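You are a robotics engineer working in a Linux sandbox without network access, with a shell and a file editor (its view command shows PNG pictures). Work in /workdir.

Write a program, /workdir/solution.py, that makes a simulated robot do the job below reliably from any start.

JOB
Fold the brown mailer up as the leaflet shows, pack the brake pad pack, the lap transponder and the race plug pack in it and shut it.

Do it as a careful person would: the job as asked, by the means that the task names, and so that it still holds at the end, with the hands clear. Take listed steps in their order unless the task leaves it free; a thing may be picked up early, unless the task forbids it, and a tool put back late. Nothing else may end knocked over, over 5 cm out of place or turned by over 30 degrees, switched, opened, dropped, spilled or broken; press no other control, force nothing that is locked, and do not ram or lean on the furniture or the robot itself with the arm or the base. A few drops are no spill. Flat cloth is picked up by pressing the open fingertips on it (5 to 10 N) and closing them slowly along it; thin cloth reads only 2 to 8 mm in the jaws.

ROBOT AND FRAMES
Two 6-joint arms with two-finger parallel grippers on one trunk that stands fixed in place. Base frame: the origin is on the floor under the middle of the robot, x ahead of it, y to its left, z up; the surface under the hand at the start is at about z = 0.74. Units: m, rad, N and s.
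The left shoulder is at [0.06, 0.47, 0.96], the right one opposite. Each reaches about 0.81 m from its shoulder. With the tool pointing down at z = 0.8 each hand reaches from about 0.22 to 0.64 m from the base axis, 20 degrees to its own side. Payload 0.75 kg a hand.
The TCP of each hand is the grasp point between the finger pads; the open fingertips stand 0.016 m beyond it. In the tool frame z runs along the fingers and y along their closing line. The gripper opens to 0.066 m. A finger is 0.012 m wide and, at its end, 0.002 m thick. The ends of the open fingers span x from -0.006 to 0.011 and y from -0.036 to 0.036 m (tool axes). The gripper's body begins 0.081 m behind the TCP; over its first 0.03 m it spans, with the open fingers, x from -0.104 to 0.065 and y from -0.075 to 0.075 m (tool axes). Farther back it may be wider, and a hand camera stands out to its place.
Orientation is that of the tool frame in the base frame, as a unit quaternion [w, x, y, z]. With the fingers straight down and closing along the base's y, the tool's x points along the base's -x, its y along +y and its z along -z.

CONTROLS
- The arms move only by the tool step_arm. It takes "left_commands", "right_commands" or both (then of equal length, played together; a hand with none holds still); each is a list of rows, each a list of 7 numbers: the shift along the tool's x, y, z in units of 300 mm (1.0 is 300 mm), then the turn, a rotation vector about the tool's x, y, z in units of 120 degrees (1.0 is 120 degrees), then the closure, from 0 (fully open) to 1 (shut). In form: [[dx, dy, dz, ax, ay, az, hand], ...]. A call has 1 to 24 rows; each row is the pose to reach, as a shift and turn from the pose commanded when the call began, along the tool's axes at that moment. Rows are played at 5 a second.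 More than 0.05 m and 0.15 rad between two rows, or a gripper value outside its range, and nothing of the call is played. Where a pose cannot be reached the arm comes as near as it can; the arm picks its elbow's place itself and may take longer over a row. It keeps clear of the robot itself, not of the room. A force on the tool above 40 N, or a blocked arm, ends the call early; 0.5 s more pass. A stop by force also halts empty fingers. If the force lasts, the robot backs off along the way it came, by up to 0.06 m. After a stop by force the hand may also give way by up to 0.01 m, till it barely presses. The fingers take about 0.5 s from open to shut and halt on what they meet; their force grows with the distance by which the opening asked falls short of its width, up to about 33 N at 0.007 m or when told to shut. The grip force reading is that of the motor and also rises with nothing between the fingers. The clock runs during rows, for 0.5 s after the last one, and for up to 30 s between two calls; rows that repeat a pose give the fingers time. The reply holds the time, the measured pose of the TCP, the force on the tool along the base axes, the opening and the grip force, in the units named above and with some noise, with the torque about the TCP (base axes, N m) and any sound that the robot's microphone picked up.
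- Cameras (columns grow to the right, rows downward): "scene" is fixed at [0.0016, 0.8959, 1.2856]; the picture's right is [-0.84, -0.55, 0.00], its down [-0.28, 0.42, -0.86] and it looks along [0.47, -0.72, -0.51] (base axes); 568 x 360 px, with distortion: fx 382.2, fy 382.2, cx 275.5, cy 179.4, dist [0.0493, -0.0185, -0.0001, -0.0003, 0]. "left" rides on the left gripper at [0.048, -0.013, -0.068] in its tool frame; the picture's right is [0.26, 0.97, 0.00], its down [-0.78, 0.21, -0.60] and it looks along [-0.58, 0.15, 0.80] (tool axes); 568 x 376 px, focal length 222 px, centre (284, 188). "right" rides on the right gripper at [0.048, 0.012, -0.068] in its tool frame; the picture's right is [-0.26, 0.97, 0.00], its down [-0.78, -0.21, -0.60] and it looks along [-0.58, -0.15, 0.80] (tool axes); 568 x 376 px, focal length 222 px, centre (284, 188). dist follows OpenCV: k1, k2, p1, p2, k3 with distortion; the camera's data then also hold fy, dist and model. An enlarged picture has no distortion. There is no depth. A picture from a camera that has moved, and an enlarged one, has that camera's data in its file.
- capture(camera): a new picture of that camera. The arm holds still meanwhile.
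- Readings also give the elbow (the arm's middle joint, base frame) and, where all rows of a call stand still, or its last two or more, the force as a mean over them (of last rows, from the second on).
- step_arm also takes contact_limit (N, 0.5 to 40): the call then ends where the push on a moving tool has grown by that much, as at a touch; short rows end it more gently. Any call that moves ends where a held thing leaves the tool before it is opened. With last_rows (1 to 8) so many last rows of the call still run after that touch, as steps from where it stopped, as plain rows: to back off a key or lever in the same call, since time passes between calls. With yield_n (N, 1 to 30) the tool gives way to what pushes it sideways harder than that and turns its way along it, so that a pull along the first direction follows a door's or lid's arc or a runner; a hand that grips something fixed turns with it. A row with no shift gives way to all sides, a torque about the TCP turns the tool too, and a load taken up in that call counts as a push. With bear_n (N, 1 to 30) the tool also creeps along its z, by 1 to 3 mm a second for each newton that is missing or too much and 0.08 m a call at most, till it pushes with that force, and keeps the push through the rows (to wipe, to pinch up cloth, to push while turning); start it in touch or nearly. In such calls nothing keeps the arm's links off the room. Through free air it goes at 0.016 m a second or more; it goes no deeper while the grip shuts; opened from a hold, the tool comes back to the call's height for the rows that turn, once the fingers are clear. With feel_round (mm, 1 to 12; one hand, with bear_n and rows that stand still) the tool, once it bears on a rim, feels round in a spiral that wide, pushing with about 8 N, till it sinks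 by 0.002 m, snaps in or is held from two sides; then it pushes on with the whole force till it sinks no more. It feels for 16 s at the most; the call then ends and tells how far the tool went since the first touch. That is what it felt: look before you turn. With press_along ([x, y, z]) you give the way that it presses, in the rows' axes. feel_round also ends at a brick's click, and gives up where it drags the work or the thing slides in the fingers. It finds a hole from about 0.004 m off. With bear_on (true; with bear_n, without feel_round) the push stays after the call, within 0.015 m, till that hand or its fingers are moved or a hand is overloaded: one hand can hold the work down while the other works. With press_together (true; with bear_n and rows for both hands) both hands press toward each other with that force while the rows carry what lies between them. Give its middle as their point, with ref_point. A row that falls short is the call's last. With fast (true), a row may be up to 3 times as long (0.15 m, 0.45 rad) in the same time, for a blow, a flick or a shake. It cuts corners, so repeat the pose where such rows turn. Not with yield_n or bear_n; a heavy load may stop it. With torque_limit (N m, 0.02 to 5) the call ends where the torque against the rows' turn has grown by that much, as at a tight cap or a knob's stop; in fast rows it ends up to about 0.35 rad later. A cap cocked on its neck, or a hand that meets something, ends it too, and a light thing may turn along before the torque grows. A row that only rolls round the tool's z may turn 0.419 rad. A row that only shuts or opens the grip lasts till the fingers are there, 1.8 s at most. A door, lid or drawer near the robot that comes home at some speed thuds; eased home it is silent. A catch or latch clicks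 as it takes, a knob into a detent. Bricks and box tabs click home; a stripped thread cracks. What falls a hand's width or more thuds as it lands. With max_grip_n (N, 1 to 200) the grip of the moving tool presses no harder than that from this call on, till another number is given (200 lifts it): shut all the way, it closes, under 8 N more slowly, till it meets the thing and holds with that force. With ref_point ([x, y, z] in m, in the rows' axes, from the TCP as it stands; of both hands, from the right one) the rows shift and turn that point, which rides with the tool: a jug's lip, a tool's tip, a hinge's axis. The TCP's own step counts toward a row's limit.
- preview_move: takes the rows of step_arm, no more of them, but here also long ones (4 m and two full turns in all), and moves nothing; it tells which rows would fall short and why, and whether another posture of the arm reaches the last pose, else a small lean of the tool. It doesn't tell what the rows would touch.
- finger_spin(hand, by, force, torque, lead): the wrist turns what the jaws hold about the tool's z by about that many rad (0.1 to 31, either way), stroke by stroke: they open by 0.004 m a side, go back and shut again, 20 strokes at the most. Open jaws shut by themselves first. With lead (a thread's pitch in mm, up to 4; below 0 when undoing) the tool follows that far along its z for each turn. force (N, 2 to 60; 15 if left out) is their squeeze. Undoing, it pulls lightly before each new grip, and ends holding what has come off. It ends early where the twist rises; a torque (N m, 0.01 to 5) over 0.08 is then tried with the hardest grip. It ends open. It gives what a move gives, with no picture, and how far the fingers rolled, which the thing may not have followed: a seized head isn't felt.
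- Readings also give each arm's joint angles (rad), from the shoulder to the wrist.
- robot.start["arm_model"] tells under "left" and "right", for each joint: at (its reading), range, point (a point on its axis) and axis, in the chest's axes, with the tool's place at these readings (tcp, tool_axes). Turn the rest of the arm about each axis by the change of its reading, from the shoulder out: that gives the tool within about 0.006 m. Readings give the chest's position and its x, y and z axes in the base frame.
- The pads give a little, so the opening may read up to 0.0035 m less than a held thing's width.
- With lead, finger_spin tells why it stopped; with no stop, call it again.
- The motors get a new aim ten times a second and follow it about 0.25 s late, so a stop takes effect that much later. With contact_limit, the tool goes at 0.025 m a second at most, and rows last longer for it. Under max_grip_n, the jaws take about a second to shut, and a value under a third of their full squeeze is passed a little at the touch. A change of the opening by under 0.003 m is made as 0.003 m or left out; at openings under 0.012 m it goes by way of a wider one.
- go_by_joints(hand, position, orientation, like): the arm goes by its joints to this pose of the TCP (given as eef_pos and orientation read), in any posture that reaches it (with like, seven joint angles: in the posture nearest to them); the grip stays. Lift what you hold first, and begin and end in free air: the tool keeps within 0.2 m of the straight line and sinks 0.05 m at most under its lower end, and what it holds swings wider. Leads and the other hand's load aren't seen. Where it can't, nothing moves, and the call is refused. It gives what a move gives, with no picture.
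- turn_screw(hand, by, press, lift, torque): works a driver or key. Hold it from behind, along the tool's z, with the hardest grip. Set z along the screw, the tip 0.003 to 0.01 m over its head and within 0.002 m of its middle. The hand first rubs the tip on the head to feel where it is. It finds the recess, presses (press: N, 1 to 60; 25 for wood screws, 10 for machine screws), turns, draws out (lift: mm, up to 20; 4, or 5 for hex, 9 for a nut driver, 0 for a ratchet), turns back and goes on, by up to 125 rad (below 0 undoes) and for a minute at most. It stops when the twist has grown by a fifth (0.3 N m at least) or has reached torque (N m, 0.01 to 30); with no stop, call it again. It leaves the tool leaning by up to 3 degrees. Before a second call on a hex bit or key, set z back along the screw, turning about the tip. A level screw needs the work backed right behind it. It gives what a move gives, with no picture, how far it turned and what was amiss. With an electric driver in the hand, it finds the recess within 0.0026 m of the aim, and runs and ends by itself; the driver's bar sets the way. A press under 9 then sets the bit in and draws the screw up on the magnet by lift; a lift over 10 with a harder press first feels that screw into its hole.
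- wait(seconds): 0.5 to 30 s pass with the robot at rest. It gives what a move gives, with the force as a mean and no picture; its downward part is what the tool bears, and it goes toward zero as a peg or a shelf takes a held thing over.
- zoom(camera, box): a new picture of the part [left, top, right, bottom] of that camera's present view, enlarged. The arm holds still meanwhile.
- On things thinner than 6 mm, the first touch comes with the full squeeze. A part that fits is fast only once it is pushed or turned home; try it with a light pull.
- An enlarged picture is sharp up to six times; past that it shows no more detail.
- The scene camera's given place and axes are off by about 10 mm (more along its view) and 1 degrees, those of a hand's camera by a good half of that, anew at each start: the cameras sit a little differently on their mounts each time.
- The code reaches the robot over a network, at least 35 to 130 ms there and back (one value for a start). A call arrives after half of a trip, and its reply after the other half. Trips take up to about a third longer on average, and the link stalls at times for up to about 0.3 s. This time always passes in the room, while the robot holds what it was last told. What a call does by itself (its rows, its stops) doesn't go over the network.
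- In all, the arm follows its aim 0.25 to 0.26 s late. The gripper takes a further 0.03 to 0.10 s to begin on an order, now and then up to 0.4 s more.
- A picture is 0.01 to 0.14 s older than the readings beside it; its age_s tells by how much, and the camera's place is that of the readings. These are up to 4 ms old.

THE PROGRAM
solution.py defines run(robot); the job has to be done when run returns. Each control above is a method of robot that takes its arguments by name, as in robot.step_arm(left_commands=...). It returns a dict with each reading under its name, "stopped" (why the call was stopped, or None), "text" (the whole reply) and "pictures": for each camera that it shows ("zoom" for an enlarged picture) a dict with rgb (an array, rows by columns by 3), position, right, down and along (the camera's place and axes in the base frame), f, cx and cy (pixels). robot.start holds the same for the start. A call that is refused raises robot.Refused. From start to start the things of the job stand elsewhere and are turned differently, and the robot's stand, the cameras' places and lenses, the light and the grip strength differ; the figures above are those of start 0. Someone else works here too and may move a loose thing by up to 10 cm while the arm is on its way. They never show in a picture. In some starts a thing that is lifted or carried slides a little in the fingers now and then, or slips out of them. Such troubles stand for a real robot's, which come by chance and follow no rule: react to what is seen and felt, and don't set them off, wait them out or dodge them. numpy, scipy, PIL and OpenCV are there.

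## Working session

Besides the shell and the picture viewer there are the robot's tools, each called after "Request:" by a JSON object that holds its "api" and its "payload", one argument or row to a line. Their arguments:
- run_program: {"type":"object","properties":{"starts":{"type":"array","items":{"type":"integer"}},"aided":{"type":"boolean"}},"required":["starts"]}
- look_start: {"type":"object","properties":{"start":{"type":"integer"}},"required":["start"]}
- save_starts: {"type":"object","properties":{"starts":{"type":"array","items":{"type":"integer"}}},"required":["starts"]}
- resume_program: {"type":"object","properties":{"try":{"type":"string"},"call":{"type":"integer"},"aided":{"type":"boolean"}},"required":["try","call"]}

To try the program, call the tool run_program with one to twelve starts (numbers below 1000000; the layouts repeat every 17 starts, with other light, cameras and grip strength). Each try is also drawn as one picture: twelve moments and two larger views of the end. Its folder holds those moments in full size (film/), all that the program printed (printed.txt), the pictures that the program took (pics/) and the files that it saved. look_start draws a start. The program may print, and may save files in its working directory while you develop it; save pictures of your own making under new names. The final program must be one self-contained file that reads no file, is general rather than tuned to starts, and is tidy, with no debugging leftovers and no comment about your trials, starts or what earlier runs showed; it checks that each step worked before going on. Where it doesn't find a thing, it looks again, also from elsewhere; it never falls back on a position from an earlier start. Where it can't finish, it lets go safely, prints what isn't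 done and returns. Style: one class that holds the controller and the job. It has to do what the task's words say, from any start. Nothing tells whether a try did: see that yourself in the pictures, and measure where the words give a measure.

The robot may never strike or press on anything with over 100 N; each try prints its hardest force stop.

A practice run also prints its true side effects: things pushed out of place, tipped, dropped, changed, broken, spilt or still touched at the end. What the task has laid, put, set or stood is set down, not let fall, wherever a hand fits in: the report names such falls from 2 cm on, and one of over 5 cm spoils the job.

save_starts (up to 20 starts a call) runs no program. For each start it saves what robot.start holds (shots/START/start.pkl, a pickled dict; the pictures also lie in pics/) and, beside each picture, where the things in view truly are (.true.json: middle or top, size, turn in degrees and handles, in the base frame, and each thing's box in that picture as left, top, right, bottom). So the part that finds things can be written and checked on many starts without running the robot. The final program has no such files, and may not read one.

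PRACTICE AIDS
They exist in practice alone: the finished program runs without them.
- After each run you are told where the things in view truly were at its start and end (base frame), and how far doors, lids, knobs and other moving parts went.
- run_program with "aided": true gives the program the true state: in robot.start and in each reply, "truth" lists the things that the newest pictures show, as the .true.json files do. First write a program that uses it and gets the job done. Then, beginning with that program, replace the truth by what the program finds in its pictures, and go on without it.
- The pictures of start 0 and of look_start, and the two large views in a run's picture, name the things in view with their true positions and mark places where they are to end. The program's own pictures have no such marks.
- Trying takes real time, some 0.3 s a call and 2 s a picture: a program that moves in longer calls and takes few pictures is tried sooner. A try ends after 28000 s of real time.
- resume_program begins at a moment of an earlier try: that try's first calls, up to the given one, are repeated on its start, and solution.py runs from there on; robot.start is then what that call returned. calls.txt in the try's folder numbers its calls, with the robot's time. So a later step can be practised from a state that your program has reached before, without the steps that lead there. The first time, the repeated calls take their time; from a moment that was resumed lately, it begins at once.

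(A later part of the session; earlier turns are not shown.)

```bash
cd /workdir && cat dev/p0_head.py dev/p1_arm.py
```

```text
"""Folds a roll-end mailer from its flat blank, packs three things in it and shuts it.

Lengths are in metres and angles in degrees unless a name says otherwise. Places on the mailer are
given in millimetres in its own frame: u along the floor panel to the right, v towards the lid and
w up from the table.
"""
import cv2
import numpy as np
from scipy.ndimage import map_coordinates
from scipy.optimize import minimize
from scipy.spatial.transform import Rotation

HANDS = ("left", "right")
SIDE = {"left": -1, "right": 1}
OTHER = {"left": "right", "right": "left"}
TABLE = 0.74
UP = np.array([0.0, 0, 1])
HOLD = 25.0
PARK = (195, -45, 170), (22, 8, 12)
ASIDE = (235, -10, 130)
BENCH = np.array([0.375, 0.0, -np.pi / 2])
PLATFORM = 0.185, 0.845
CELL = 0.004
GRID = np.stack(np.meshgrid(np.arange(0.1, 0.96, CELL), np.arange(-0.72, 0.72, CELL), [TABLE], indexing="ij"), -1)[:, :, 0]
TABLE_TINT = np.array([0.755, 1, 1.02])

# The part of the table that the blank and the hands sweep while folding, and where the blank can be pressed to slide it.
WORK_AREA = np.array([(a * u, v) for a in (-1, 1) for u, v in ((140, -125), (235, -100), (262, -35), (262, 35), (195, 200), (75, 275))]) / 1000
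PRESS_POINTS = np.array([(a * u, v) for a in (-1, 1) for u, v in ((185, 0), (185, -28), (185, 28), (118, 0), (110, -80), (50, -88),
                                                                  (110, 80), (104, 175), (45, 245), (40, 0))]) / 1000

# Poses to look from, for the left hand: place, azimuth, tilt and roll.
WIDE_LOOKS = ((0.31, 0.36, 0.96, 0, 0, 0), (0.41, 0.35, 0.95, 5, 24, 0), (0.45, 0.14, 0.93, 25, 25, 0),
              (0.37, 0.17, 0.85, 90, 30, 0), (0.3, 0.12, 0.92, 50, 5, 0))
CLOSE_LOOKS = ((0.3, 0.12, 0.92, 50, 5, 0), (0.29, 0.12, 0.84, 20, 20, 0), (0.37, 0.12, 0.85, 90, 35, 90),
               (0.37, 0.17, 0.83, 90, 30, 0), (0.47, 0.15, 0.86, 100, 20, 0), (0.37, 0.15, 0.88, 60, 10, 70))

# How the ears are pushed: their side of the floor, the fingertip's heights and the tool's slants along the way.
EAR_PUSH = {"front": (-1, (16, 14, 12), ((48, -10, -22), (32, 4, -53), (28, -13, -78))),
            "back": (1, (23, 15, 12), ((52, -14, 235), (45, 1, 265), (44, 20, 288)))}

# The things to pack: length, width and height.
BRAKE, TRANSPONDER, PLUG = "brake pad pack", "lap transponder", "race plug pack"
THINGS = {BRAKE: (0.075, 0.05, 0.017), TRANSPONDER: (0.058, 0.042, 0.018), PLUG: (0.085, 0.024, 0.022)}

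# The arm: shoulder places, links, joint ranges and how the soft joints behave.
SHOULDER = {"left": np.array([0.06, 0.47, 0.9599]), "right": np.array([0.06, -0.47, 0.9599])}
JOINT_SIGN = {"left": np.array([-1.0, 1, 1, -1, 1, -1]), "right": np.ones(6)}
UPPER_ARM, FOREARM, HAND = np.array([0.0595, 0, 0.3]), 0.3, 0.1997
JOINT_LOW = np.array([-3.02, -1.78, 0.1, -3.0, -1.78, -3.3])
JOINT_HIGH = np.array([3.02, 1.19, 3.07, 3.0, 2.16, 3.3])
ROLL_STOP = 3.02
STIFFNESS = np.array([77.0, 300, 340, 65, 150, 20])
DEAD_BAND = np.array([0.0022, 0.0117, 0.0068, 0.0015, 0.004, 0.0015])
SAG = np.array([0, 0.0026, 0.0026, 0.01, 0.008, 0])
TIP = np.array([0.003, 0, 0.016])
FULL_OPEN = 0.066
BODY = np.array([(x, y, z) for xs, half, zs in (((-24, 26), 75, (-81, -108)), ((-104,), 23, (-81, -125)),
                                                ((65,), 26, (-65, -90)), ((-20, 22), 65, (-60,)))
                 for x in xs for y in (-half, half) for z in zs]) / 1000 - TIP

# The hand cameras on their mounts, in the tool frame.
MOUNT = {
    "left": (np.array([0.0475, -0.0125, -0.0685]),
             np.array([[0.2564, -0.7755, -0.577], [0.9666, 0.2055, 0.1532], [0, -0.597, 0.8022]])),
    "right": (np.array([0.0475, 0.0125, -0.0685]),
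              np.array([[-0.2564, -0.7755, -0.577], [0.9666, -0.2055, -0.1532], [0, -0.597, 0.8022]])),
}

# The right half of the blank: for each panel its parent, hinge point, hinge axis and outline.
CARD = 2.8
PANELS = {
    "floor": (None, (0, 0), (1, 0), [(-88.3, -54.1), (88.3, -54.1), (88.3, 54.1), (-88.3, 54.1)]),
    "front": ("floor", (0, -54.1), (-1, 0),
              [(-85, -112.8), (-10.6, -112.8), (-9.2, -107.4), (-5.3, -103.5), (0, -102.1), (5.3, -103.5),
               (9.2, -107.4), (10.6, -112.8), (85, -112.8), (85, -54.1), (-85, -54.1)]),
    "back": ("floor", (0, 54.1), (1, 0), [(-85, 54.1), (85, 54.1), (85, 113), (-85, 113)]),
    "lid": ("back", (0, 113), (1, 0), [(-77.3, 113), (77.3, 113), (77.3, 217.3), (-77.3, 217.3)]),
    "tuck": ("lid", (0, 217.3), (1, 0),
             [(72.4, 217.3), (72.4, 250.5), (70.9, 258.2), (66.5, 264.7), (60, 269.1), (52.4, 270.6), (-52.4, 270.6),
              (-60, 269.1), (-66.5, 264.7), (-70.9, 258.2), (-72.4, 250.5), (-72.4, 217.3)]),
}
SIDE_PANELS = {
    "front ear": ("front", 85, [(85, -110.8), (109.5, -109.2), (134.5, -95), (134.5, -60.4), (131.4, -57.2), (85, -57.2)]),
    "back ear": ("back", 85, [(85, 57.2), (131.4, 57.2), (134.5, 60.4), (134.5, 95), (109.5, 109.2), (85, 110.8)]),
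    "outer": ("floor", 88.3, [(88.3, -55.4), (147.4, -55.4), (147.4, 55.4), (88.3, 55.4)]),
    "top": ("outer", 147.4, [(147.4, -51.1), (154, -51.1), (154, 51.1), (147.4, 51.1)]),
    "inner": ("top", 154, [(154, -51.1), (210.5, -48.3), (210.5, 48.3), (154, 51.1)]),
    "wing": ("lid", 77.3, [(77.3, 115), (82, 115.7), (92.9, 120.1), (103, 127.6), (115.2, 141.3), (126.9, 159.6),
                           (126.9, 193.6), (77.3, 211)]),
}
for _side, _word in ((-1, "left "), (1, "right ")):
    for _name, (_parent, _u, _outline) in SIDE_PANELS.items():
        PANELS[_word + _name] = (_word + _parent if _parent in SIDE_PANELS else _parent, (_side * _u, 0), (0, -_side),
                                 [(_side * u, v) for u, v in _outline][::_side])
SLOTS = [[(a * u, b * v) for u, v in ((79.2, 17), (79.2, 39.5), (83.8, 39.5), (83.8, 17))][::a * b]
         for a in (-1, 1) for b in (-1, 1)]


def rx(a):
    c, s = np.cos(a), np.sin(a)
    return np.array([[1.0, 0, 0], [0, c, -s], [0, s, c]])


def ry(a):
    c, s = np.cos(a), np.sin(a)
    return np.array([[c, 0, s], [0, 1.0, 0], [-s, 0, c]])


def rz(a):
    c, s = np.cos(a), np.sin(a)
    return np.array([[c, -s, 0], [s, c, 0], [0, 0, 1.0]])


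def turn(vector):
    return cv2.Rodrigues(np.array(vector, float))[0]


def turn_vector(matrix):
    return Rotation.from_matrix(matrix).as_rotvec()


def unit(vector):
    vector = np.asarray(vector, float)
    return vector / np.linalg.norm(vector, axis=-1, keepdims=True)


def wrap(angle):
    return (angle + np.pi) % (2 * np.pi) - np.pi


def lean(towards, tilt, roll=0.0):
    """Tool axes with the fingers tilted from straight down towards an azimuth, then rolled."""
    return rz(np.radians(towards)) @ ry(np.radians(180 - tilt)) @ rz(np.radians(roll))


def chain(hand, q):
    """The TCP, the tool axes and each joint's point and axis at these joint angles."""
    r0 = rz(q[0])
    r1 = r0 @ ry(q[1])
    r2 = r1 @ ry(q[2])
    r3 = r2 @ rz(q[3])
    r4 = r3 @ ry(q[4])
    axes = r4 @ rz(q[5])
    elbow = SHOULDER[hand] + r1 @ UPPER_ARM
    wrist = elbow + r2[:, 2] * FOREARM
    points = np.array([SHOULDER[hand], SHOULDER[hand], elbow, wrist, wrist, wrist])
    hinges = np.array([r0[:, 2], r0[:, 1], r0[:, 1], r2[:, 2], r3[:, 1], r4[:, 2]])
    return wrist + axes[:, 2] * HAND, axes, points, hinges


def weight_torque(hand, q):
    """The torque of the arm's own weight on each joint."""
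    tcp, _, points, hinges = chain(hand, q)
    middles = [(points[1] + points[2]) / 2, (points[2] + points[3]) / 2, 0.55 * points[3] + 0.45 * tcp]
    torque = np.zeros(6)
    for middle, weight, joints in zip(middles, (7.8, 5.9, 7.8), (2, 3, 6)):
        arm = middle - points[:joints]
        torque[:joints] += weight * (arm[:, 0] * hinges[:joints, 1] - arm[:, 1] * hinges[:joints, 0])
    return torque


def solve_joints(hand, tcp, axes, near):
    """The joint angles nearest to `near` that reach this pose, or None."""
    w = tcp - axes[:, 2] * HAND - SHOULDER[hand]
    reach, upper = np.hypot(w[0], w[1]), np.linalg.norm(UPPER_ARM)
    crank = np.arctan2(UPPER_ARM[0], UPPER_ARM[2])
    cosine = (reach ** 2 + w[2] ** 2 - upper ** 2 - FOREARM ** 2) / (2 * upper * FOREARM)
    if abs(cosine) > 0.995:
        return None
    bend = np.arccos(cosine)
    q0, q2 = np.arctan2(w[1], w[0]), bend + crank
    q1 = np.arctan2(reach, w[2]) - np.arctan2(FOREARM * np.sin(bend), upper + FOREARM * np.cos(bend)) - crank
    m = (rz(q0) @ ry(q1 + q2)).T @ axes
    q3, q4, q5 = np.arctan2(m[1, 2], m[0, 2]), np.arccos(np.clip(m[2, 2], -1, 1)), np.arctan2(m[2, 1], -m[2, 0])
    both = [near + wrap(np.array(q) - near) for q in ((q0, q1, q2, q3, q4, q5), (q0, q1, q2, q3 + np.pi, -q4, q5 + np.pi))]
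    return min(both, key=lambda q: np.abs(q - near).sum())


def panel_frames(angles, base="floor"):
    """For each panel the shift and turn from its place on the flat blank to its folded place, with `base` lying flat."""
    frames = {"floor": (np.zeros(3), np.eye(3))}
    for name, (parent, point, axis, _) in PANELS.items():
        if parent:
            shift, axes = frames[parent]
            hinge, fold = np.array([*point, CARD / 2]), turn(np.array([*axis, 0]) * np.radians(angles[name]))
            frames[name] = (shift + axes @ (hinge - fold @ hinge), axes @ fold)
    origin, back = frames[base]
    return {name: ((shift - origin) @ back, back.T @ axes) for name, (shift, axes) in frames.items()}


def project(view, points):
    """Pixel places and depths of points in a picture."""
    d = (points - view["at"]) @ view["axes"]
    depth = d[..., 2]
    x, y = d[..., 0] / np.maximum(depth, 1e-3), d[..., 1] / np.maximum(depth, 1e-3)
    if "dist" in view:
        k1, k2, p1, p2, k3 = view["dist"][:5]
        r2 = np.minimum(x * x + y * y, 1.5)
        gain = 1 + r2 * (k1 + r2 * (k2 + r2 * k3))
        x, y = x * gain + 2 * p1 * x * y + p2 * (r2 + 2 * x * x), y * gain + p1 * (r2 + 2 * y * y) + 2 * p2 * x * y
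    return np.stack([view["cx"] + view["f"] * x, view["cy"] + view.get("fy", view["f"]) * y], -1), depth


def sample(image, pixels):
    """Interpolated values of an image; NaN outside it."""
    where = [pixels[..., 1] - 0.5, pixels[..., 0] - 0.5]
    if image.ndim == 2:
        return map_coordinates(image, where, order=1, cval=np.nan)
    return np.stack([map_coordinates(image[..., k], where, order=1, cval=np.nan) for k in range(image.shape[2])], -1)


def unproject(view, pixel, height):
    """The point at this height that a pixel shows, without regard to distortion."""
    ray = view["axes"] @ [(pixel[0] - view["cx"]) / view["f"], (pixel[1] - view["cy"]) / view["f"], 1]
    return view["at"] + ray * (height - view["at"][2]) / min(ray[2], -1e-3)


def covered(row_sums, pixels):
    """The sum of an image within the hull of some pixels, from its running row sums, and that hull's area."""
    hull = cv2.convexHull(pixels.astype(np.float32))[:, 0].astype(float)
    sides = np.roll(hull, -1, 0) - hull
    rim = hull[:, None] + sides[:, None] * (np.arange(30)[:, None] + 0.5) / 30
    sums = map_coordinates(row_sums, [rim[..., 1] + 0.5, rim[..., 0]], order=1, mode="nearest")
    return sums.mean(1) @ sides[:, 1], rim[..., 0].mean(1) @ sides[:, 1]


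def placed(place, points):
    """Points given in a frame that lies at (x, y, yaw) on the table, as x and y of the base frame."""
    return place[:2] + np.asarray(points)[..., :2] @ rz(place[2])[:2, :2].T


def room(distances, points):
    """A distance map's values at points of the table."""
    return map_coordinates(distances, ((np.reshape(points, (-1, 2)) - GRID[0, 0, :2]) / CELL).T, order=1)


def corners(name, place):
    """The eight corners of a thing that lies at (x, y, yaw) on the table."""
    box = np.array([(a, b, c) for a in (-0.5, 0.5) for b in (-0.5, 0.5) for c in (0, 1)]) * THINGS[name]
    return np.c_[placed(place, box), TABLE + box[:, 2]]


class Stuck(Exception):
    """A step did not work and cannot be made good."""


class Packer:
    def __init__(self, robot):
        self.robot = robot
        self.reading = robot.start
        self.closure = {h: 0.0 for h in HANDS}
        self.error = {h: np.zeros(18) for h in HANDS}
        self.scene_error = np.zeros(6)
        arm = np.r_[0.006, 0.008, 0.008, 0.02, 0.035, 0.035, [0.004] * 3, [0.006] * 3, [0.008] * 3, 0.001, 0.001, 0.003]
        self.belief = np.zeros(45), np.diag(np.r_[1, 1, 1, arm, arm, [0.012] * 3, [0.015] * 3] ** -2.0)
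        self.servo = {h: np.r_[DEAD_BAND, SAG] for h in HANDS}
        self.bearing = {h: None for h in HANDS}
        self.servo_log = {h: [] for h in HANDS}
        self.aim = {h: chain(h, self.joints(h) - SAG * weight_torque(h, self.joints(h)))[:2] for h in HANDS}
        self.goal = {h: self.tip(h) for h in HANDS}
        self.place = np.zeros(3)
        self.angles = {name: 0.0 for name in PANELS}
        self.base = "floor"
        self.things = {}
        self.balance = {}
        self.sounds = []
        self.table_room = self.leaflet_room = None

    # ---------------------------------------------------------------- the arms

    def joints(self, hand):
        """The joint angles as read, sharpened with the finer reading of the TCP."""
        q = np.array(self.reading[hand + "_joint angles"])[[0, 1, 3, 4, 5, 6]] * JOINT_SIGN[hand]
        tcp, _, points, hinges = chain(hand, q)
        jacobian = np.cross(hinges, tcp - points).T
        miss = np.array(self.reading[hand + "_eef_pos"]) - tcp
        return q + jacobian.T @ np.linalg.solve(jacobian @ jacobian.T + 0.02 * np.eye(3), miss)

    def true_tool(self, hand, q, error=None, torque=None):
        """Where the TCP and the tool axes really are when the joints read q."""
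        e = self.error[hand] if error is None else error
        bent = q + e[:6]
        bent[[1, 2, 4]] += e[15:18] * (weight_torque(hand, q) if torque is None else torque)[[1, 2, 4]]
        tcp, axes = chain(hand, bent)[:2]
        return tcp + e[6:9], axes

    def tip(self, hand):
        """The place between the fingertips and the tool axes, as they really are."""
        tcp, axes = self.true_tool(hand, self.joints(hand))
        return tcp + axes @ TIP, axes

    def joints_for(self, hand, tip, axes, near):
        """The joint readings that put the fingertips at this pose, or None where they cannot."""
        e = self.error[hand]
        q = solve_joints(hand, tip - axes @ TIP - e[6:9], axes, near + e[:6])
        if q is None:
            return None
        q = q - e[:6]
        q[[1, 2, 4]] -= e[15:18] * weight_torque(hand, q)[[1, 2, 4]]
        if np.any((q < JOINT_LOW) | (q > JOINT_HIGH)):
            return None
        return np.r_[q[:5], np.clip(q[5], -ROLL_STOP, ROLL_STOP)]

    def line(self, hand, tip=None, axes=None, gap=None, speed=0.14, push=None, start=None):
        """Rows (tip, axes, closure, push) along a straight line from the last goal or from `start`."""
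        p0, r0, c0 = start[:3] if start else (*self.goal[hand], self.closure[hand])
        tip, axes = p0 if tip is None else np.asarray(tip, float), r0 if axes is None else axes
        closure = c0 if gap is None else float(np.clip(1 - gap / FULL_OPEN, 0, 1))
        swing = turn_vector(r0.T @ axes)
        count = int(np.ceil(max(np.linalg.norm(tip - p0) / (speed * 0.2), np.linalg.norm(swing) / 0.11, 1)))
        return [(p0 + (tip - p0) * s, r0 @ turn(swing * s), closure, push) for s in np.arange(1, count + 1) / count]

    def route(self, hand, stops):
        """Rows through several stops, each a dict of the arguments of `line`."""
        rows = []
        for stop in stops:
            rows += self.line(hand, start=rows[-1] if rows else None, **stop)
        return rows

    def commands(self, hand, rows):
        """The poses to command so that the soft joints follow these rows in spite of friction and sag."""
        band, sag = self.servo[hand][:6], self.servo[hand][6:]
        q, out = self.joints(hand), []
        rest, lead = self.bearing[hand] or (q, np.zeros(6))
        for tip, axes, closure, push in rows:
            q = self.joints_for(hand, tip, axes, q)
            if q is None:
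                raise Stuck("the %s arm cannot reach %s" % (hand, np.round(tip, 3)))
            moving = np.abs(q - rest) > 0.0006
            lead = np.where(moving, np.sign(q - rest), lead)
            rest = np.where(moving, q, rest)
            torque = weight_torque(hand, q)
            aim = q + lead * band - sag * torque
            if push is not None:
                tcp, _, points, hinges = chain(hand, q)
                aim += np.cross(hinges, tcp + axes @ TIP - points) @ push / STIFFNESS
            out.append((*chain(hand, aim)[:2], closure, q, lead, torque))
        self.bearing[hand] = None if rows[-1][3] is None else (rest, lead)
        return out

    def play(self, free=False, squeeze=None, **paths):
        """Runs the rows of one hand or both. With `free` nothing is touched, and the servo model learns."""
        count = max(len(rows) for rows in paths.values())
        paths = {h: rows + rows[-1:] * (count - len(rows)) for h, rows in paths.items()}
        plans = {h: self.commands(h, rows) for h, rows in paths.items()}
        steps, before = [], {h: self.aim[h] for h in plans}
        for k in range(count):
            now = {h: plans[h][k] for h in plans}
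            swings = {h: turn_vector(before[h][1].T @ now[h][1]) for h in plans}
            parts = int(np.ceil(max(max(np.linalg.norm(now[h][0] - before[h][0]) / 0.047,
                                        np.linalg.norm(swings[h]) / 0.143, 1) for h in plans)))
            for s in np.arange(1, parts + 1) / parts:
                steps.append({h: (before[h][0] + (now[h][0] - before[h][0]) * s, before[h][1] @ turn(swings[h] * s),
                                  now[h][2]) for h in plans})
            before = now
        for h, rows in paths.items():
            self.goal[h], self.closure[h] = rows[-1][:2], rows[-1][2]
        size = int(np.ceil(len(steps) / np.ceil(len(steps) / 24)))
        for first in range(0, len(steps), size):
            self.send(steps[first:first + size], squeeze)
        if free:
            for h in plans:
                self.learn_servo(h, plans[h])

    def send(self, steps, squeeze=None):
        calls = {} if squeeze is None else {"max_grip_n": float(squeeze)}
        for h in steps[0]:
            tcp, axes = self.aim[h]
            calls[h + "_commands"] = [
                [*map(float, axes.T @ (s[h][0] - tcp) / 0.3), *map(float, turn_vector(axes.T @ s[h][1]) / np.radians(120)),
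                 float(s[h][2])] for s in steps]
            self.aim[h] = steps[-1][h][:2]
        self.note(self.robot.step_arm(**calls))
        notes = self.reading["text"].split("time:")[0] + " ".join(k for k in self.reading if "reach" in k)
        if self.reading["stopped"] or "reach" in notes:
            self.trouble(self.reading["text"])
            for h in HANDS:
                if h in steps[0] or h in (self.reading["stopped"] or ""):
                    self.aim[h] = chain(h, self.joints(h))[:2]

    def note(self, reply):
        self.reading = reply
        self.sounds += str(reply.get("heard", "")).replace(",", " ").split()

    def wait(self, seconds):
        self.note(self.robot.wait(seconds=seconds))

    def learn_servo(self, hand, plan):
        """Fits each joint's dead band and sag to where free moves have come to rest."""
        q, lead, torque = plan[-1][3:]
        aim = solve_joints(hand, *self.aim[hand], q)
        if aim is None or len(plan) < 3:
            return
        steady = (lead * (q - plan[max(len(plan) - 5, 0)][3]) > 0.012) & (abs(q[4]) > 0.25)
        self.servo_log[hand].append((self.joints(hand) - aim, lead, torque, steady))
        miss, lead, torque, steady = (np.array(column) for column in zip(*self.servo_log[hand]))
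        for j, noise in ((0, 0.002), (1, 0.0015), (2, 0.002), (4, 0.0035)):
            rows = np.c_[-lead[:, j], torque[:, j]][steady[:, j]] / noise
            prior = np.diag([1 / (0.25 * DEAD_BAND[j]), 1 / (0.3 * SAG[j] + 1e-9)])
            wanted = np.r_[miss[steady[:, j], j] / noise, prior @ [DEAD_BAND[j], SAG[j]]]
            self.servo[hand][[j, 6 + j]] = np.linalg.lstsq(np.vstack([rows, prior]), wanted, rcond=None)[0]

    def move(self, hand, tip=None, axes=None, gap=None, speed=0.14, push=None, free=False):
        self.play(free=free, **{hand: self.line(hand, tip, axes, gap, speed, push)})

    def settle(self, hand, within=0.0008, tries=3):
        """Works the fingertips onto their goal in free air."""
        tip, axes = self.goal[hand]
        for _ in range(tries):
            if np.linalg.norm(self.tip(hand)[0] - tip) < within:
                break
            self.play(**{hand: [(tip, axes, self.closure[hand], None)] * 2})

    def grip(self, hand, gap, squeeze=None, rows=3):
        closure = float(np.clip(1 - gap / FULL_OPEN, 0, 1))
        self.closure[hand] = closure
        self.send([{hand: (*self.aim[hand], closure)}] * rows, squeeze)

    def jump(self, hand, tip, axes, near=None):
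        """Goes to a pose by the joints, after which the commanded pose is known exactly."""
        q = self.joints_for(hand, np.asarray(tip, float), axes, self.joints(hand) if near is None else near)
        if q is None:
            raise Stuck("the %s arm cannot reach %s" % (hand, np.round(tip, 3)))
        tcp, aimed = chain(hand, q - self.servo[hand][6:] * weight_torque(hand, q))[:2]
        x, y, z, w = map(float, Rotation.from_matrix(aimed).as_quat())
        self.note(self.robot.go_by_joints(hand=hand, position=list(map(float, tcp)), orientation=[w, x, y, z],
                                          like=list(map(float, np.insert(q * JOINT_SIGN[hand], 2, 0)))))
        self.aim[hand], self.goal[hand], self.bearing[hand] = (tcp, aimed), (np.asarray(tip, float), axes), None
```

```bash
cd /workdir && cat dev/p2_see.py dev/p3_start.py
```

```text
    # ---------------------------------------------------------------- the cameras

    def view_of(self, camera, picture):
        """A picture with all that is needed to place its camera."""
        view = {k: picture[k] for k in ("f", "fy", "cx", "cy", "dist") if k in picture}
        axes = Rotation.from_matrix(np.c_[picture["right"], picture["down"], picture["along"]]).as_matrix()
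        image = cv2.GaussianBlur(picture["rgb"].astype(np.float32), (0, 0), 0.6)
        if camera not in self.balance:
            table = self.colours(image)[1]
            tint = np.median(image[table], 0) if table.sum() > 2000 else TABLE_TINT
            self.balance[camera] = np.float32(TABLE_TINT / tint * tint[1])
        view.update(camera=camera, given=(np.array(picture["position"]), axes), image=image * self.balance[camera])
        if camera in HANDS:
            q = self.joints(camera)
            view.update(q=q, torque=weight_torque(camera, q), read=chain(camera, q)[:2],
                        gap=self.reading[camera + "_gripper_width"])
        return self.posed(view)

    def posed(self, view, error=None):
        """Sets the camera's corrected place and axes in a view."""
        camera, (at, axes) = view["camera"], view["given"]
        if camera == "scene":
            e = self.scene_error if error is None else error
            view.update(at=at + e[:3], axes=turn(e[3:]) @ axes)
            return view
        e = self.error[camera] if error is None else error
        tcp, tool = self.true_tool(camera, view["q"], e, view["torque"])
        read_tcp, read_tool = view["read"]
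        view.update(at=tcp + tool @ (read_tool.T @ (at - read_tcp) + e[9:12]),
                    axes=tool @ turn(e[12:15]) @ read_tool.T @ axes, tool=(tcp, tool))
        return view

    def look(self, camera, box=None):
        if box is None:
            reply = self.robot.capture(camera=camera)
        else:
            reply = self.robot.zoom(camera=camera, box=[int(b) for b in box])
        self.seen = reply
        return self.view_of(camera, reply["pictures"][camera if box is None else "zoom"])

    @staticmethod
    def colours(image):
        """Masks of card colour and of table colour."""
        r, g, b = np.moveaxis(np.nan_to_num(image) + 1.0, -1, 0)
        card = (r > 1.17 * b) & (r > 0.99 * g) & (r < 1.5 * g) & (r < 2.6 * b) & (r > 55)
        table = (g > 1.12 * r) & (b > 1.03 * r) & (b < 1.35 * g) & (g > 35)
        return card, table

    # ---------------------------------------------------------------- the mailer's frame

    def frame(self, place=None):
        x, y, yaw = self.place if place is None else place
        return np.array([x, y, TABLE]), rz(yaw)

    def at(self, u, v, w):
        """A place on the mailer in the base frame."""
        origin, axes = self.frame()
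        return origin + axes @ np.array([u, v, w], float) / 1000

    def local(self, point):
        origin, axes = self.frame()
        return (point - origin) @ axes * 1000

    # ---------------------------------------------------------------- finding the flat blank

    def find_blank(self, views):
        """Matches the blank's shape against the card and table colours seen on the table top."""
        cell = 0.005
        xs, ys = np.arange(-0.2, 1.1, cell), np.arange(-0.8, 0.8, cell)
        grid = np.stack([*np.meshgrid(xs, ys, indexing="ij"), np.full((len(xs), len(ys)), TABLE)], -1)
        evidence = np.zeros(grid.shape[:2], np.float32)
        for view in views:
            pixels, depth = project(view, grid)
            card, table = self.colours(sample(view["image"], pixels))
            evidence += (card * 1.0 - table) * (depth > 0.05)
        evidence = np.clip(evidence, -1, 1)
        best = (-np.inf, None)
        for yaw in np.radians(np.arange(0, 360, 3)):
            shape = np.zeros((125, 125), np.uint8)
            for _, _, _, outline in PANELS.values():
                corners = np.array(outline) @ rz(yaw)[:2, :2].T / (1000 * cell) + 62
                cv2.fillPoly(shape, [np.round(corners[:, ::-1] * 16).astype(np.int32)], 1, shift=4)
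            template = 2.0 * shape - cv2.dilate(shape, np.ones((11, 11), np.uint8))
            score = cv2.matchTemplate(evidence, template.astype(np.float32), cv2.TM_CCORR) / np.abs(template).sum()
            i, j = np.unravel_index(score.argmax(), score.shape)
            if score[i, j] > best[0]:
                best = (score[i, j], np.array([xs[i + 62], ys[j + 62], wrap(yaw)]))
        return best

    @staticmethod
    def blank_edges(step=5.0):
        """Points along the cut edges of the blank's upper face and the directions out of the card there."""
        outlines = [np.array(panel[3], float) for panel in PANELS.values()]
        points, normals = [], []
        for outline in outlines + [np.array(slot, float) for slot in SLOTS]:
            for a, b in zip(outline, np.roll(outline, -1, 0)):
                count = int(np.linalg.norm(b - a) / step + 0.3)
                normal = unit([b[1] - a[1], a[0] - b[0]])
                for s in (np.arange(count) + 0.5) / max(count, 1):
                    p = a + (b - a) * s
                    covered = any(cv2.pointPolygonTest(o.astype(np.float32), tuple(p + 2.5 * normal), False) >= 0
                                  for o in outlines)
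                    slot = 79 < abs(p[0]) < 84 and abs(p[1]) < 40
                    tab = abs(p[0]) > 210 and 15 < abs(p[1]) < 41
                    if slot or not (covered or tab):
                        points.append([*p, CARD])
                        normals.append([*normal, 0])
        return np.array(points) / 1000, np.array(normals)

    def finger_mask(self, view, margin=0.003):
        """Where the hand's own fingers lie in its picture."""
        mask = np.zeros(view["image"].shape[:2], np.uint8)
        if view["camera"] in HANDS:
            tcp, tool = view["tool"]
            for side in (-1, 1):
                corners = np.array([(x + np.sign(x) * margin, side * (view["gap"] / 2 + y + d * margin), z)
                                    for z, xs, ys in ((0.016 + margin, (-0.003, 0.008), (0, 0.002)),
                                                      (-0.035, (-0.02, 0.022), (0.005, 0.026)),
                                                      (-0.05, (-0.025, 0.028), (0.007, 0.028)))
                                    for x in xs for y, d in zip(ys, (-1, 1))])
                pixels = project(view, tcp + corners @ tool.T)[0]
                cv2.fillConvexPoly(mask, cv2.convexHull(np.clip(pixels, -4000, 4000).astype(np.int32)), 1)
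        return mask > 0

    def scan(self, view, points, normals, reach):
        """Image profiles across model edges: the offsets along them, their pixels and colours, and their directions."""
        pixels, depth = project(view, points)
        along = project(view, points + 1e-4 * normals[1])[0] - pixels
        across = unit(np.c_[along[:, 1], -along[:, 0]] + 1e-12)
        scale = ((project(view, points + 1e-4 * normals[0])[0] - pixels) * across).sum(1) / 1e-4
        across *= np.sign(scale)[:, None]
        width = np.clip(reach * view["f"] / np.maximum(depth, 0.02), 1.5, 45)
        span = np.ceil(np.percentile(width[depth > 0.02], 90) if (depth > 0.02).any() else 2)
        offsets = np.arange(-span - 3, span + 3.1, 0.5)
        profile = sample(view["image"], pixels[:, None] + offsets[None, :, None] * across[:, None])
        return offsets, pixels, profile, across, width, (depth > 0.02) & (np.abs(scale) * depth / view["f"] > 0.2)

    @staticmethod
    def peaks(strength, offsets, width):
        """The offset of the strongest edge in each profile, to a part of a pixel, and its strength."""
        strength = np.nan_to_num(strength)
        rows = np.arange(len(strength))
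        best = np.clip((strength * (np.abs(offsets) <= width[:, None])).argmax(1), 1, len(offsets) - 2)
        a, b, c = strength[rows, best - 1], strength[rows, best], strength[rows, best + 1]
        shift = np.clip(0.5 * (a - c) / np.minimum(a - 2 * b + c, -1e-6), -1, 1)
        return offsets[best] + 0.5 * shift, np.where((b >= a) & (b >= c), b, 0)

    def match_blank(self, view, edges, reach):
        """Finds the flat blank's edges near where the model puts them."""
        origin, axes = self.frame()
        out = edges[1] @ axes.T
        offsets, pixels, profile, across, width, usable = self.scan(
            view, origin + edges[0] @ axes.T, (out, np.cross([0, 0, 1], out)), reach)
        red = profile[..., 0]
        card = self.colours(profile[:, 1:-11])[0] & ~self.colours(profile[:, 9:-3])[0] | \
            self.colours(profile[:, 1:-11])[0] & (red[:, 9:-3] < 0.7 * red[:, 1:-11])
        shift, strength = self.peaks(card * (red[:, 5:-7] - red[:, 7:-5]) / (red[:, 1:-11] + 10), offsets[6:-6], width)
        found = pixels + across * shift[:, None]
        usable &= (strength > 0.06) & ~(sample(self.finger_mask(view).astype(np.float32), found) != 0)
        return np.flatnonzero(usable), found[usable], across[usable]

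    def finger_edges(self, gap):
        """Points on the fingertips' outlines in the tool frame, with the directions along them and out of them."""
        points, along, out = [], [], []
        for side in (-1, 1):
            near, far = np.array([0.008, gap / 2 - 0.0001, 0.016]), np.array([-0.002, gap / 2 - 0.0001, 0.016])
            for a, d, away in ((near + [0.0004, 0.0028, -0.002], [0.0051, 0.0116, -0.026], [1, 0.3, 0.3]),
                               (far + [-0.0007, 0.0002, -0.002], [-0.0099, 0.0028, -0.028], [0, -1, 0]),
                               (near - [0.0015, 0, 0], [-0.007, 0, 0], [0, -1, 0.3])):
                for s in np.linspace(0, 1, 10):
                    points.append((a + s * np.array(d)) * [1, side, 1])
                    along.append(unit(d) * [1, side, 1])
                    out.append(unit(away) * [1, side, 1])
        return np.array(points), np.array(along), np.array(out)

    def match_fingers(self, view, reach):
        tcp, tool = view["tool"]
        points, along, out = self.finger_edges(view["gap"])
        offsets, pixels, profile, across, width, usable = self.scan(
            view, tcp + points @ tool.T, (out @ tool.T, along @ tool.T), reach)
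        light = profile[..., 1]
        dark = light[:, :-12] < 0.62 * light[:, 12:]
        shift, strength = self.peaks(dark * (light[:, 7:-5] - light[:, 5:-7]), offsets[6:-6], width)
        usable &= strength > 6
        return points[usable], (pixels + across * shift[:, None])[usable], across[usable]

    def find_mount(self, view):
        """A first estimate of the hand camera's shift on its mount, from where its open fingers appear."""
        hand = view["camera"]
        light = np.log(view["image"][..., 1] + 12)
        tcp, tool = view["tool"]
        points, along, out = self.finger_edges(view["gap"])
        world = tcp + points @ tool.T
        pixels = project(view, world)[0]
        tangent = project(view, world + 1e-4 * along @ tool.T)[0] - pixels
        across = unit(np.c_[tangent[:, 1], -tangent[:, 0]])
        across *= np.sign(((project(view, world + 1e-4 * out @ tool.T)[0] - pixels) * across).sum(1))[:, None]
        best = np.zeros(3)
        for step, count, width in ((0.0015, 11, 3.0), (0.0005, 4, 1.5)):
            steps = np.arange(-count, count + 1) * step
            shifts = best + np.stack(np.meshgrid(steps, steps, steps), -1).reshape(-1, 3)
            pixels = project(view, world[None] - (shifts @ tool.T)[:, None])[0]
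            width *= view["f"] / 222
            contrast = np.nan_to_num(sample(light, pixels + width * across) - sample(light, pixels - width * across))
            best = shifts[np.clip(contrast, -0.5, 0.7).sum(1).argmax()]
        self.error[hand][9:12] += best

    def calibrate(self, views, finger_views=(), reaches=(0.016, 0.01, 0.006, 0.003, 0.002), keep=False):
        """Fits the blank's place and the errors of the arms and cameras to the edges in the pictures."""
        edges = self.blank_edges()
        mean, information = self.belief
        part = {"left": slice(3, 21), "right": slice(21, 39), "scene": slice(39, 45)}
        x = np.r_[self.place, self.error["left"], self.error["right"], self.scene_error]
        for reach in reaches:
            matches = [(v, False, self.match_blank(self.posed(v), edges, reach)) for v in views]
            matches += [(v, True, self.match_fingers(self.posed(v), min(reach / 4, 0.002))) for v in finger_views]

            def miss(values, view, fingers, match):
                self.posed(view, values[part[view["camera"]]])
                origin, axes = view["tool"] if fingers else self.frame(values[:3])
                points = origin + (match[0] if fingers else edges[0][match[0]]) @ axes.T
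                return ((project(view, points)[0] - match[1]) * match[2]).sum(1)

            for _ in range(4):
                normal, gradient = information.copy(), information @ (x - mean)
                for view, fingers, match in matches:
                    if len(match[0]) < 8:
                        continue
                    free = np.r_[0:3, part[view["camera"]]]
                    r = miss(x, view, fingers, match)
                    slope = np.array([miss(x + 1e-5 * np.eye(45)[k], view, fingers, match) - r for k in free]).T / 1e-5
                    noise = max(0.5, reach * 250)
                    weight = 1 / (1 + (r / noise) ** 2) / (noise ** 2 * max(len(r) / 25, 1))
                    normal[np.ix_(free, free)] += slope.T @ (slope * weight[:, None])
                    gradient[free] += slope.T @ (r * weight)
                x = x - np.linalg.solve(normal, gradient)
            self.place, self.scene_error = x[:3].copy(), x[39:].copy()
            self.error = {h: x[part[h]].copy() for h in HANDS}
        if keep:
            information = np.eye(45)
            information[3:, 3:] = normal[3:, 3:] - normal[3:, :3] @ np.linalg.solve(normal[:3, :3], normal[:3, 3:])
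            self.belief = x, information
        self.goal = {h: self.tip(h) for h in HANDS}
        return [(len(m[0]), float(np.median(np.abs(miss(x, v, f, m)))) if len(m[0]) else np.inf) for v, f, m in matches]


    # ---------------------------------------------------------------- getting ready

    def look_round(self, poses):
        """Pictures of both hand cameras from several arm postures, and close ones of the fingers."""
        views, fingers = [], []
        for k, (x, y, z, towards, tilt, roll) in enumerate(poses):
            self.play(free=True, **{h: self.line(h, [x, -SIDE[h] * y, z], lean(SIDE[h] * towards, tilt, SIDE[h] * roll), FULL_OPEN)
                                    for h in HANDS})
            views += [self.look(h) for h in HANDS]
            if k == 2:
                fingers = [self.look(h, [164, 105, 404, 264]) for h in HANDS]
        return views + [self.look("scene")], fingers

    def survey(self, poses):
        """Finds the flat blank and calibrates the arms and cameras on it."""
        for _ in range(3):
            views, fingers = self.look_round(poses)
            before = self.belief, self.error, self.scene_error
            score, self.place = self.find_blank(views[-5:])
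            fits = self.calibrate(views, fingers, keep=True)
            print("survey %.2f" % score, " ".join("%d/%.2f" % f for f in fits))
            self.keep("survey", views)
            if score > 0.4 and sum(count > 40 and miss > 0.6 for count, miss in fits[:len(views)]) < 2:
                return views
            self.belief, self.error, self.scene_error = before
        raise Stuck("the flat mailer was not found")

    def begin(self):
        """Takes a first estimate from the pictures of the start, then looks over the whole table."""
        pictures = self.robot.start["pictures"]
        self.scene0 = pictures["scene"]
        views = [self.view_of(camera, pictures[camera]) for camera in ("scene", *HANDS)]
        for view in views[1:]:
            self.find_mount(view)
            self.posed(view)
        score, self.place = self.find_blank(views)
        if score > 0.4:
            self.calibrate(views, views[1:])
        for hand in sorted(HANDS, key=lambda h: -SIDE[h] * self.tip(h)[0][1]):
            self.jump(hand, [0.33, -SIDE[hand] * 0.3, 0.98], lean(0, 0))
        views = self.survey(WIDE_LOOKS)
        for name in THINGS:
            self.locate(name, views)
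        self.map_table(views)

    def map_table(self, views):
        """For each cell of the table, how far it is from the table's rim or anything on it, and from the leaflet."""
        table, paper = np.zeros((2, *GRID.shape[:2]))
        for view in views:
            pixels, depth = project(view, GRID)
            colour = np.nan_to_num(sample(view["image"], pixels)) * (depth > 0.05)[..., None]
            seen = self.colours(colour)[1]
            table += seen * (0.5 if view["camera"] == "scene" else 1)
            if seen.any() and view["camera"] in HANDS:
                paper += (colour.min(-1) > np.median(colour[seen][:, 1])) & (colour.min(-1) > 0.8 * colour.max(-1)) & ~seen
        free = np.uint8(table > paper)
        shapes = [placed(self.place, np.array(panel[3]) / 1000) for panel in PANELS.values()]
        for shape in shapes + [corners(*thing)[:, :2] for thing in self.things.items()]:
            cells = cv2.convexHull(np.int32(np.round((shape - GRID[0, 0, :2]) / CELL)[:, ::-1]))
            cv2.polylines(cv2.fillConvexPoly(free, cells, 1), [cells], True, 1, 2)
        free = cv2.morphologyEx(free, cv2.MORPH_CLOSE, np.ones((3, 3), np.uint8))
        _, labels, stats, _ = cv2.connectedComponentsWithStats(1 - free)
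        free[stats[labels, cv2.CC_STAT_AREA] < 200] = 1
        self.table_room = cv2.distanceTransform(free, cv2.DIST_L2, 5) * CELL
        self.leaflet_room = cv2.distanceTransform(free | (GRID[..., 0] < 0.48), cv2.DIST_L2, 5) * CELL

    def choose_bench(self):
        """The place nearest to the middle between the arms at which the flat blank is clear of the leaflet."""
        rim = self.blank_edges(10.0)[0]
        changes = np.array([(x, y, np.radians(yaw)) for x in (0, -0.005, -0.01) for y in np.arange(-3, 4) * 0.011 for yaw in range(-21, 22, 3)])
        costs = [np.abs(change) @ [1, 0.5, 0.12] + 30 * np.maximum(0.013 - room(self.leaflet_room, placed(BENCH + change, rim)), 0).sum()
                 for change in changes]
        return BENCH + changes[np.argmin(costs)]

    def way_to(self, goal):
        """Places along which the mailer can slide to a goal, drawn back as far as the leaflet needs."""
        rim, middle = self.blank_edges(10.0)[0], np.array([0, 0.079])
        if self.angles["back"] > 60:
            rim, middle = rim[np.abs(rim[:, 1]) < 0.06], np.zeros(2)
        ends = np.array([placed(self.place, middle), placed(goal, middle)])
        yaws = self.place[2] + np.linspace(0, wrap(goal[2] - self.place[2]), 30)
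        direct = np.array([[*placed(np.r_[centre, yaw], -middle), yaw] for centre, yaw in zip(np.linspace(*ends, 30), yaws)])
        needed = min(0.012, *(room(self.leaflet_room, placed(place, rim)).min() - 0.001 for place in direct[[0, -1]]))
        back = next((back for back in np.arange(0, 0.06, 0.005)
                     if all(room(self.leaflet_room, placed(place - [back, 0, 0], rim)).min() >= needed for place in direct)), 0.03)
        way = np.vstack([direct[0], direct - [back, 0, 0], direct[-1]])
        length = np.r_[0, np.cumsum(np.linalg.norm(np.diff(way, axis=0) * [1, 1, 0.2], axis=1) + 1e-9)]
        steps = np.linspace(0, length[-1], int(length[-1] / 0.007) + 3)
        return np.array([np.interp(steps, length, column) for column in way.T]).T

    def press_tracks(self, way):
        """For each hand, the track of a point on the mailer that it can press on over the first part of a way."""
        points = PRESS_POINTS if self.angles["back"] < 60 else np.array([(-0.18, 0), (0.18, 0)])
        tracks = np.array([placed(place, points) for place in way])
        usable = {}
        for hand in HANDS:
            wrist = np.linalg.norm(tracks - [0, SIDE[hand] * 0.1] - SHOULDER[hand][:2], axis=2)
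            clear = np.minimum(room(self.table_room, tracks), room(self.leaflet_room, tracks) - 0.04).reshape(wrist.shape)
            usable[hand] = (wrist > 0.2) & (wrist < 0.565) & (tracks[..., 0] > 0.268) & (clear > 0.012)
        apart = tracks[:, :, None, 1] - tracks[:, None, :, 1]
        lasting = np.cumprod(usable["left"][:, :, None] & usable["right"][:, None] & (apart > 0.17), 0)
        worth = lasting.sum(0) + (lasting * np.minimum(apart, 0.36)).mean(0)
        left, right = np.unravel_index(worth.argmax(), worth.shape)
        count = lasting[:, left, right].sum()
        if count < 2:
            raise Stuck("the mailer lies out of reach")
        return {"left": tracks[:count, left], "right": tracks[:count, right]}

    def slide_to(self, goal):
        """Slides the mailer over the table under a fingertip of each hand."""
        axes = {hand: lean(SIDE[hand] * 90, 28) for hand in HANDS}
        for _ in range(7):
            miss = np.abs([*(goal - self.place)[:2], wrap(goal[2] - self.place[2])])
            if np.all(miss < [0.003, 0.008, 0.035]):
                return
            way = self.way_to(goal)
            if self.make_room(way):
                self.overlook()
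                way = self.way_to(goal)
            tracks, rows = self.press_tracks(way), {}
            for hand, track in tracks.items():
                tips = np.c_[track, np.full(len(track), TABLE + CARD / 1000)] - self.toe(axes[hand], 0.012)
                rows[hand] = self.route(hand, [dict(tip=tips[0] + 0.07 * UP, axes=axes[hand], gap=0.012)]), tips
            self.play(free=True, **{hand: rows[hand][0] for hand in HANDS})
            for hand, (_, tips) in rows.items():
                rows[hand] = self.route(hand, [dict(tip=tips[0] + 0.008 * UP), dict(tip=tips[0], speed=0.03), dict(push=-7 * UP)]
                                        + [dict(tip=b, push=3 * unit(b - a) - 7 * UP) for a, b in zip(tips, tips[1:])]
                                        + [dict(push=-7 * UP), dict(), dict(tip=tips[-1] + 0.07 * UP, speed=0.08)])
            self.play(**rows)
            self.place = way[len(tracks["left"]) - 1]
            self.overlook()
            print("slid", len(tracks["left"]), len(way), (self.place - way[len(tracks["left"]) - 1]).round(4))

    def overlook(self):
        """Finds the mailer anew from above."""
        if self.angles["back"] > 60:
            self.park(*HANDS)
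            self.observe()
            return
        views = self.look_round([(0.37, 0.16, 0.93, 50, 15, 0)])[0]
        self.place = self.find_blank(views)[1]
        self.calibrate(views)
```

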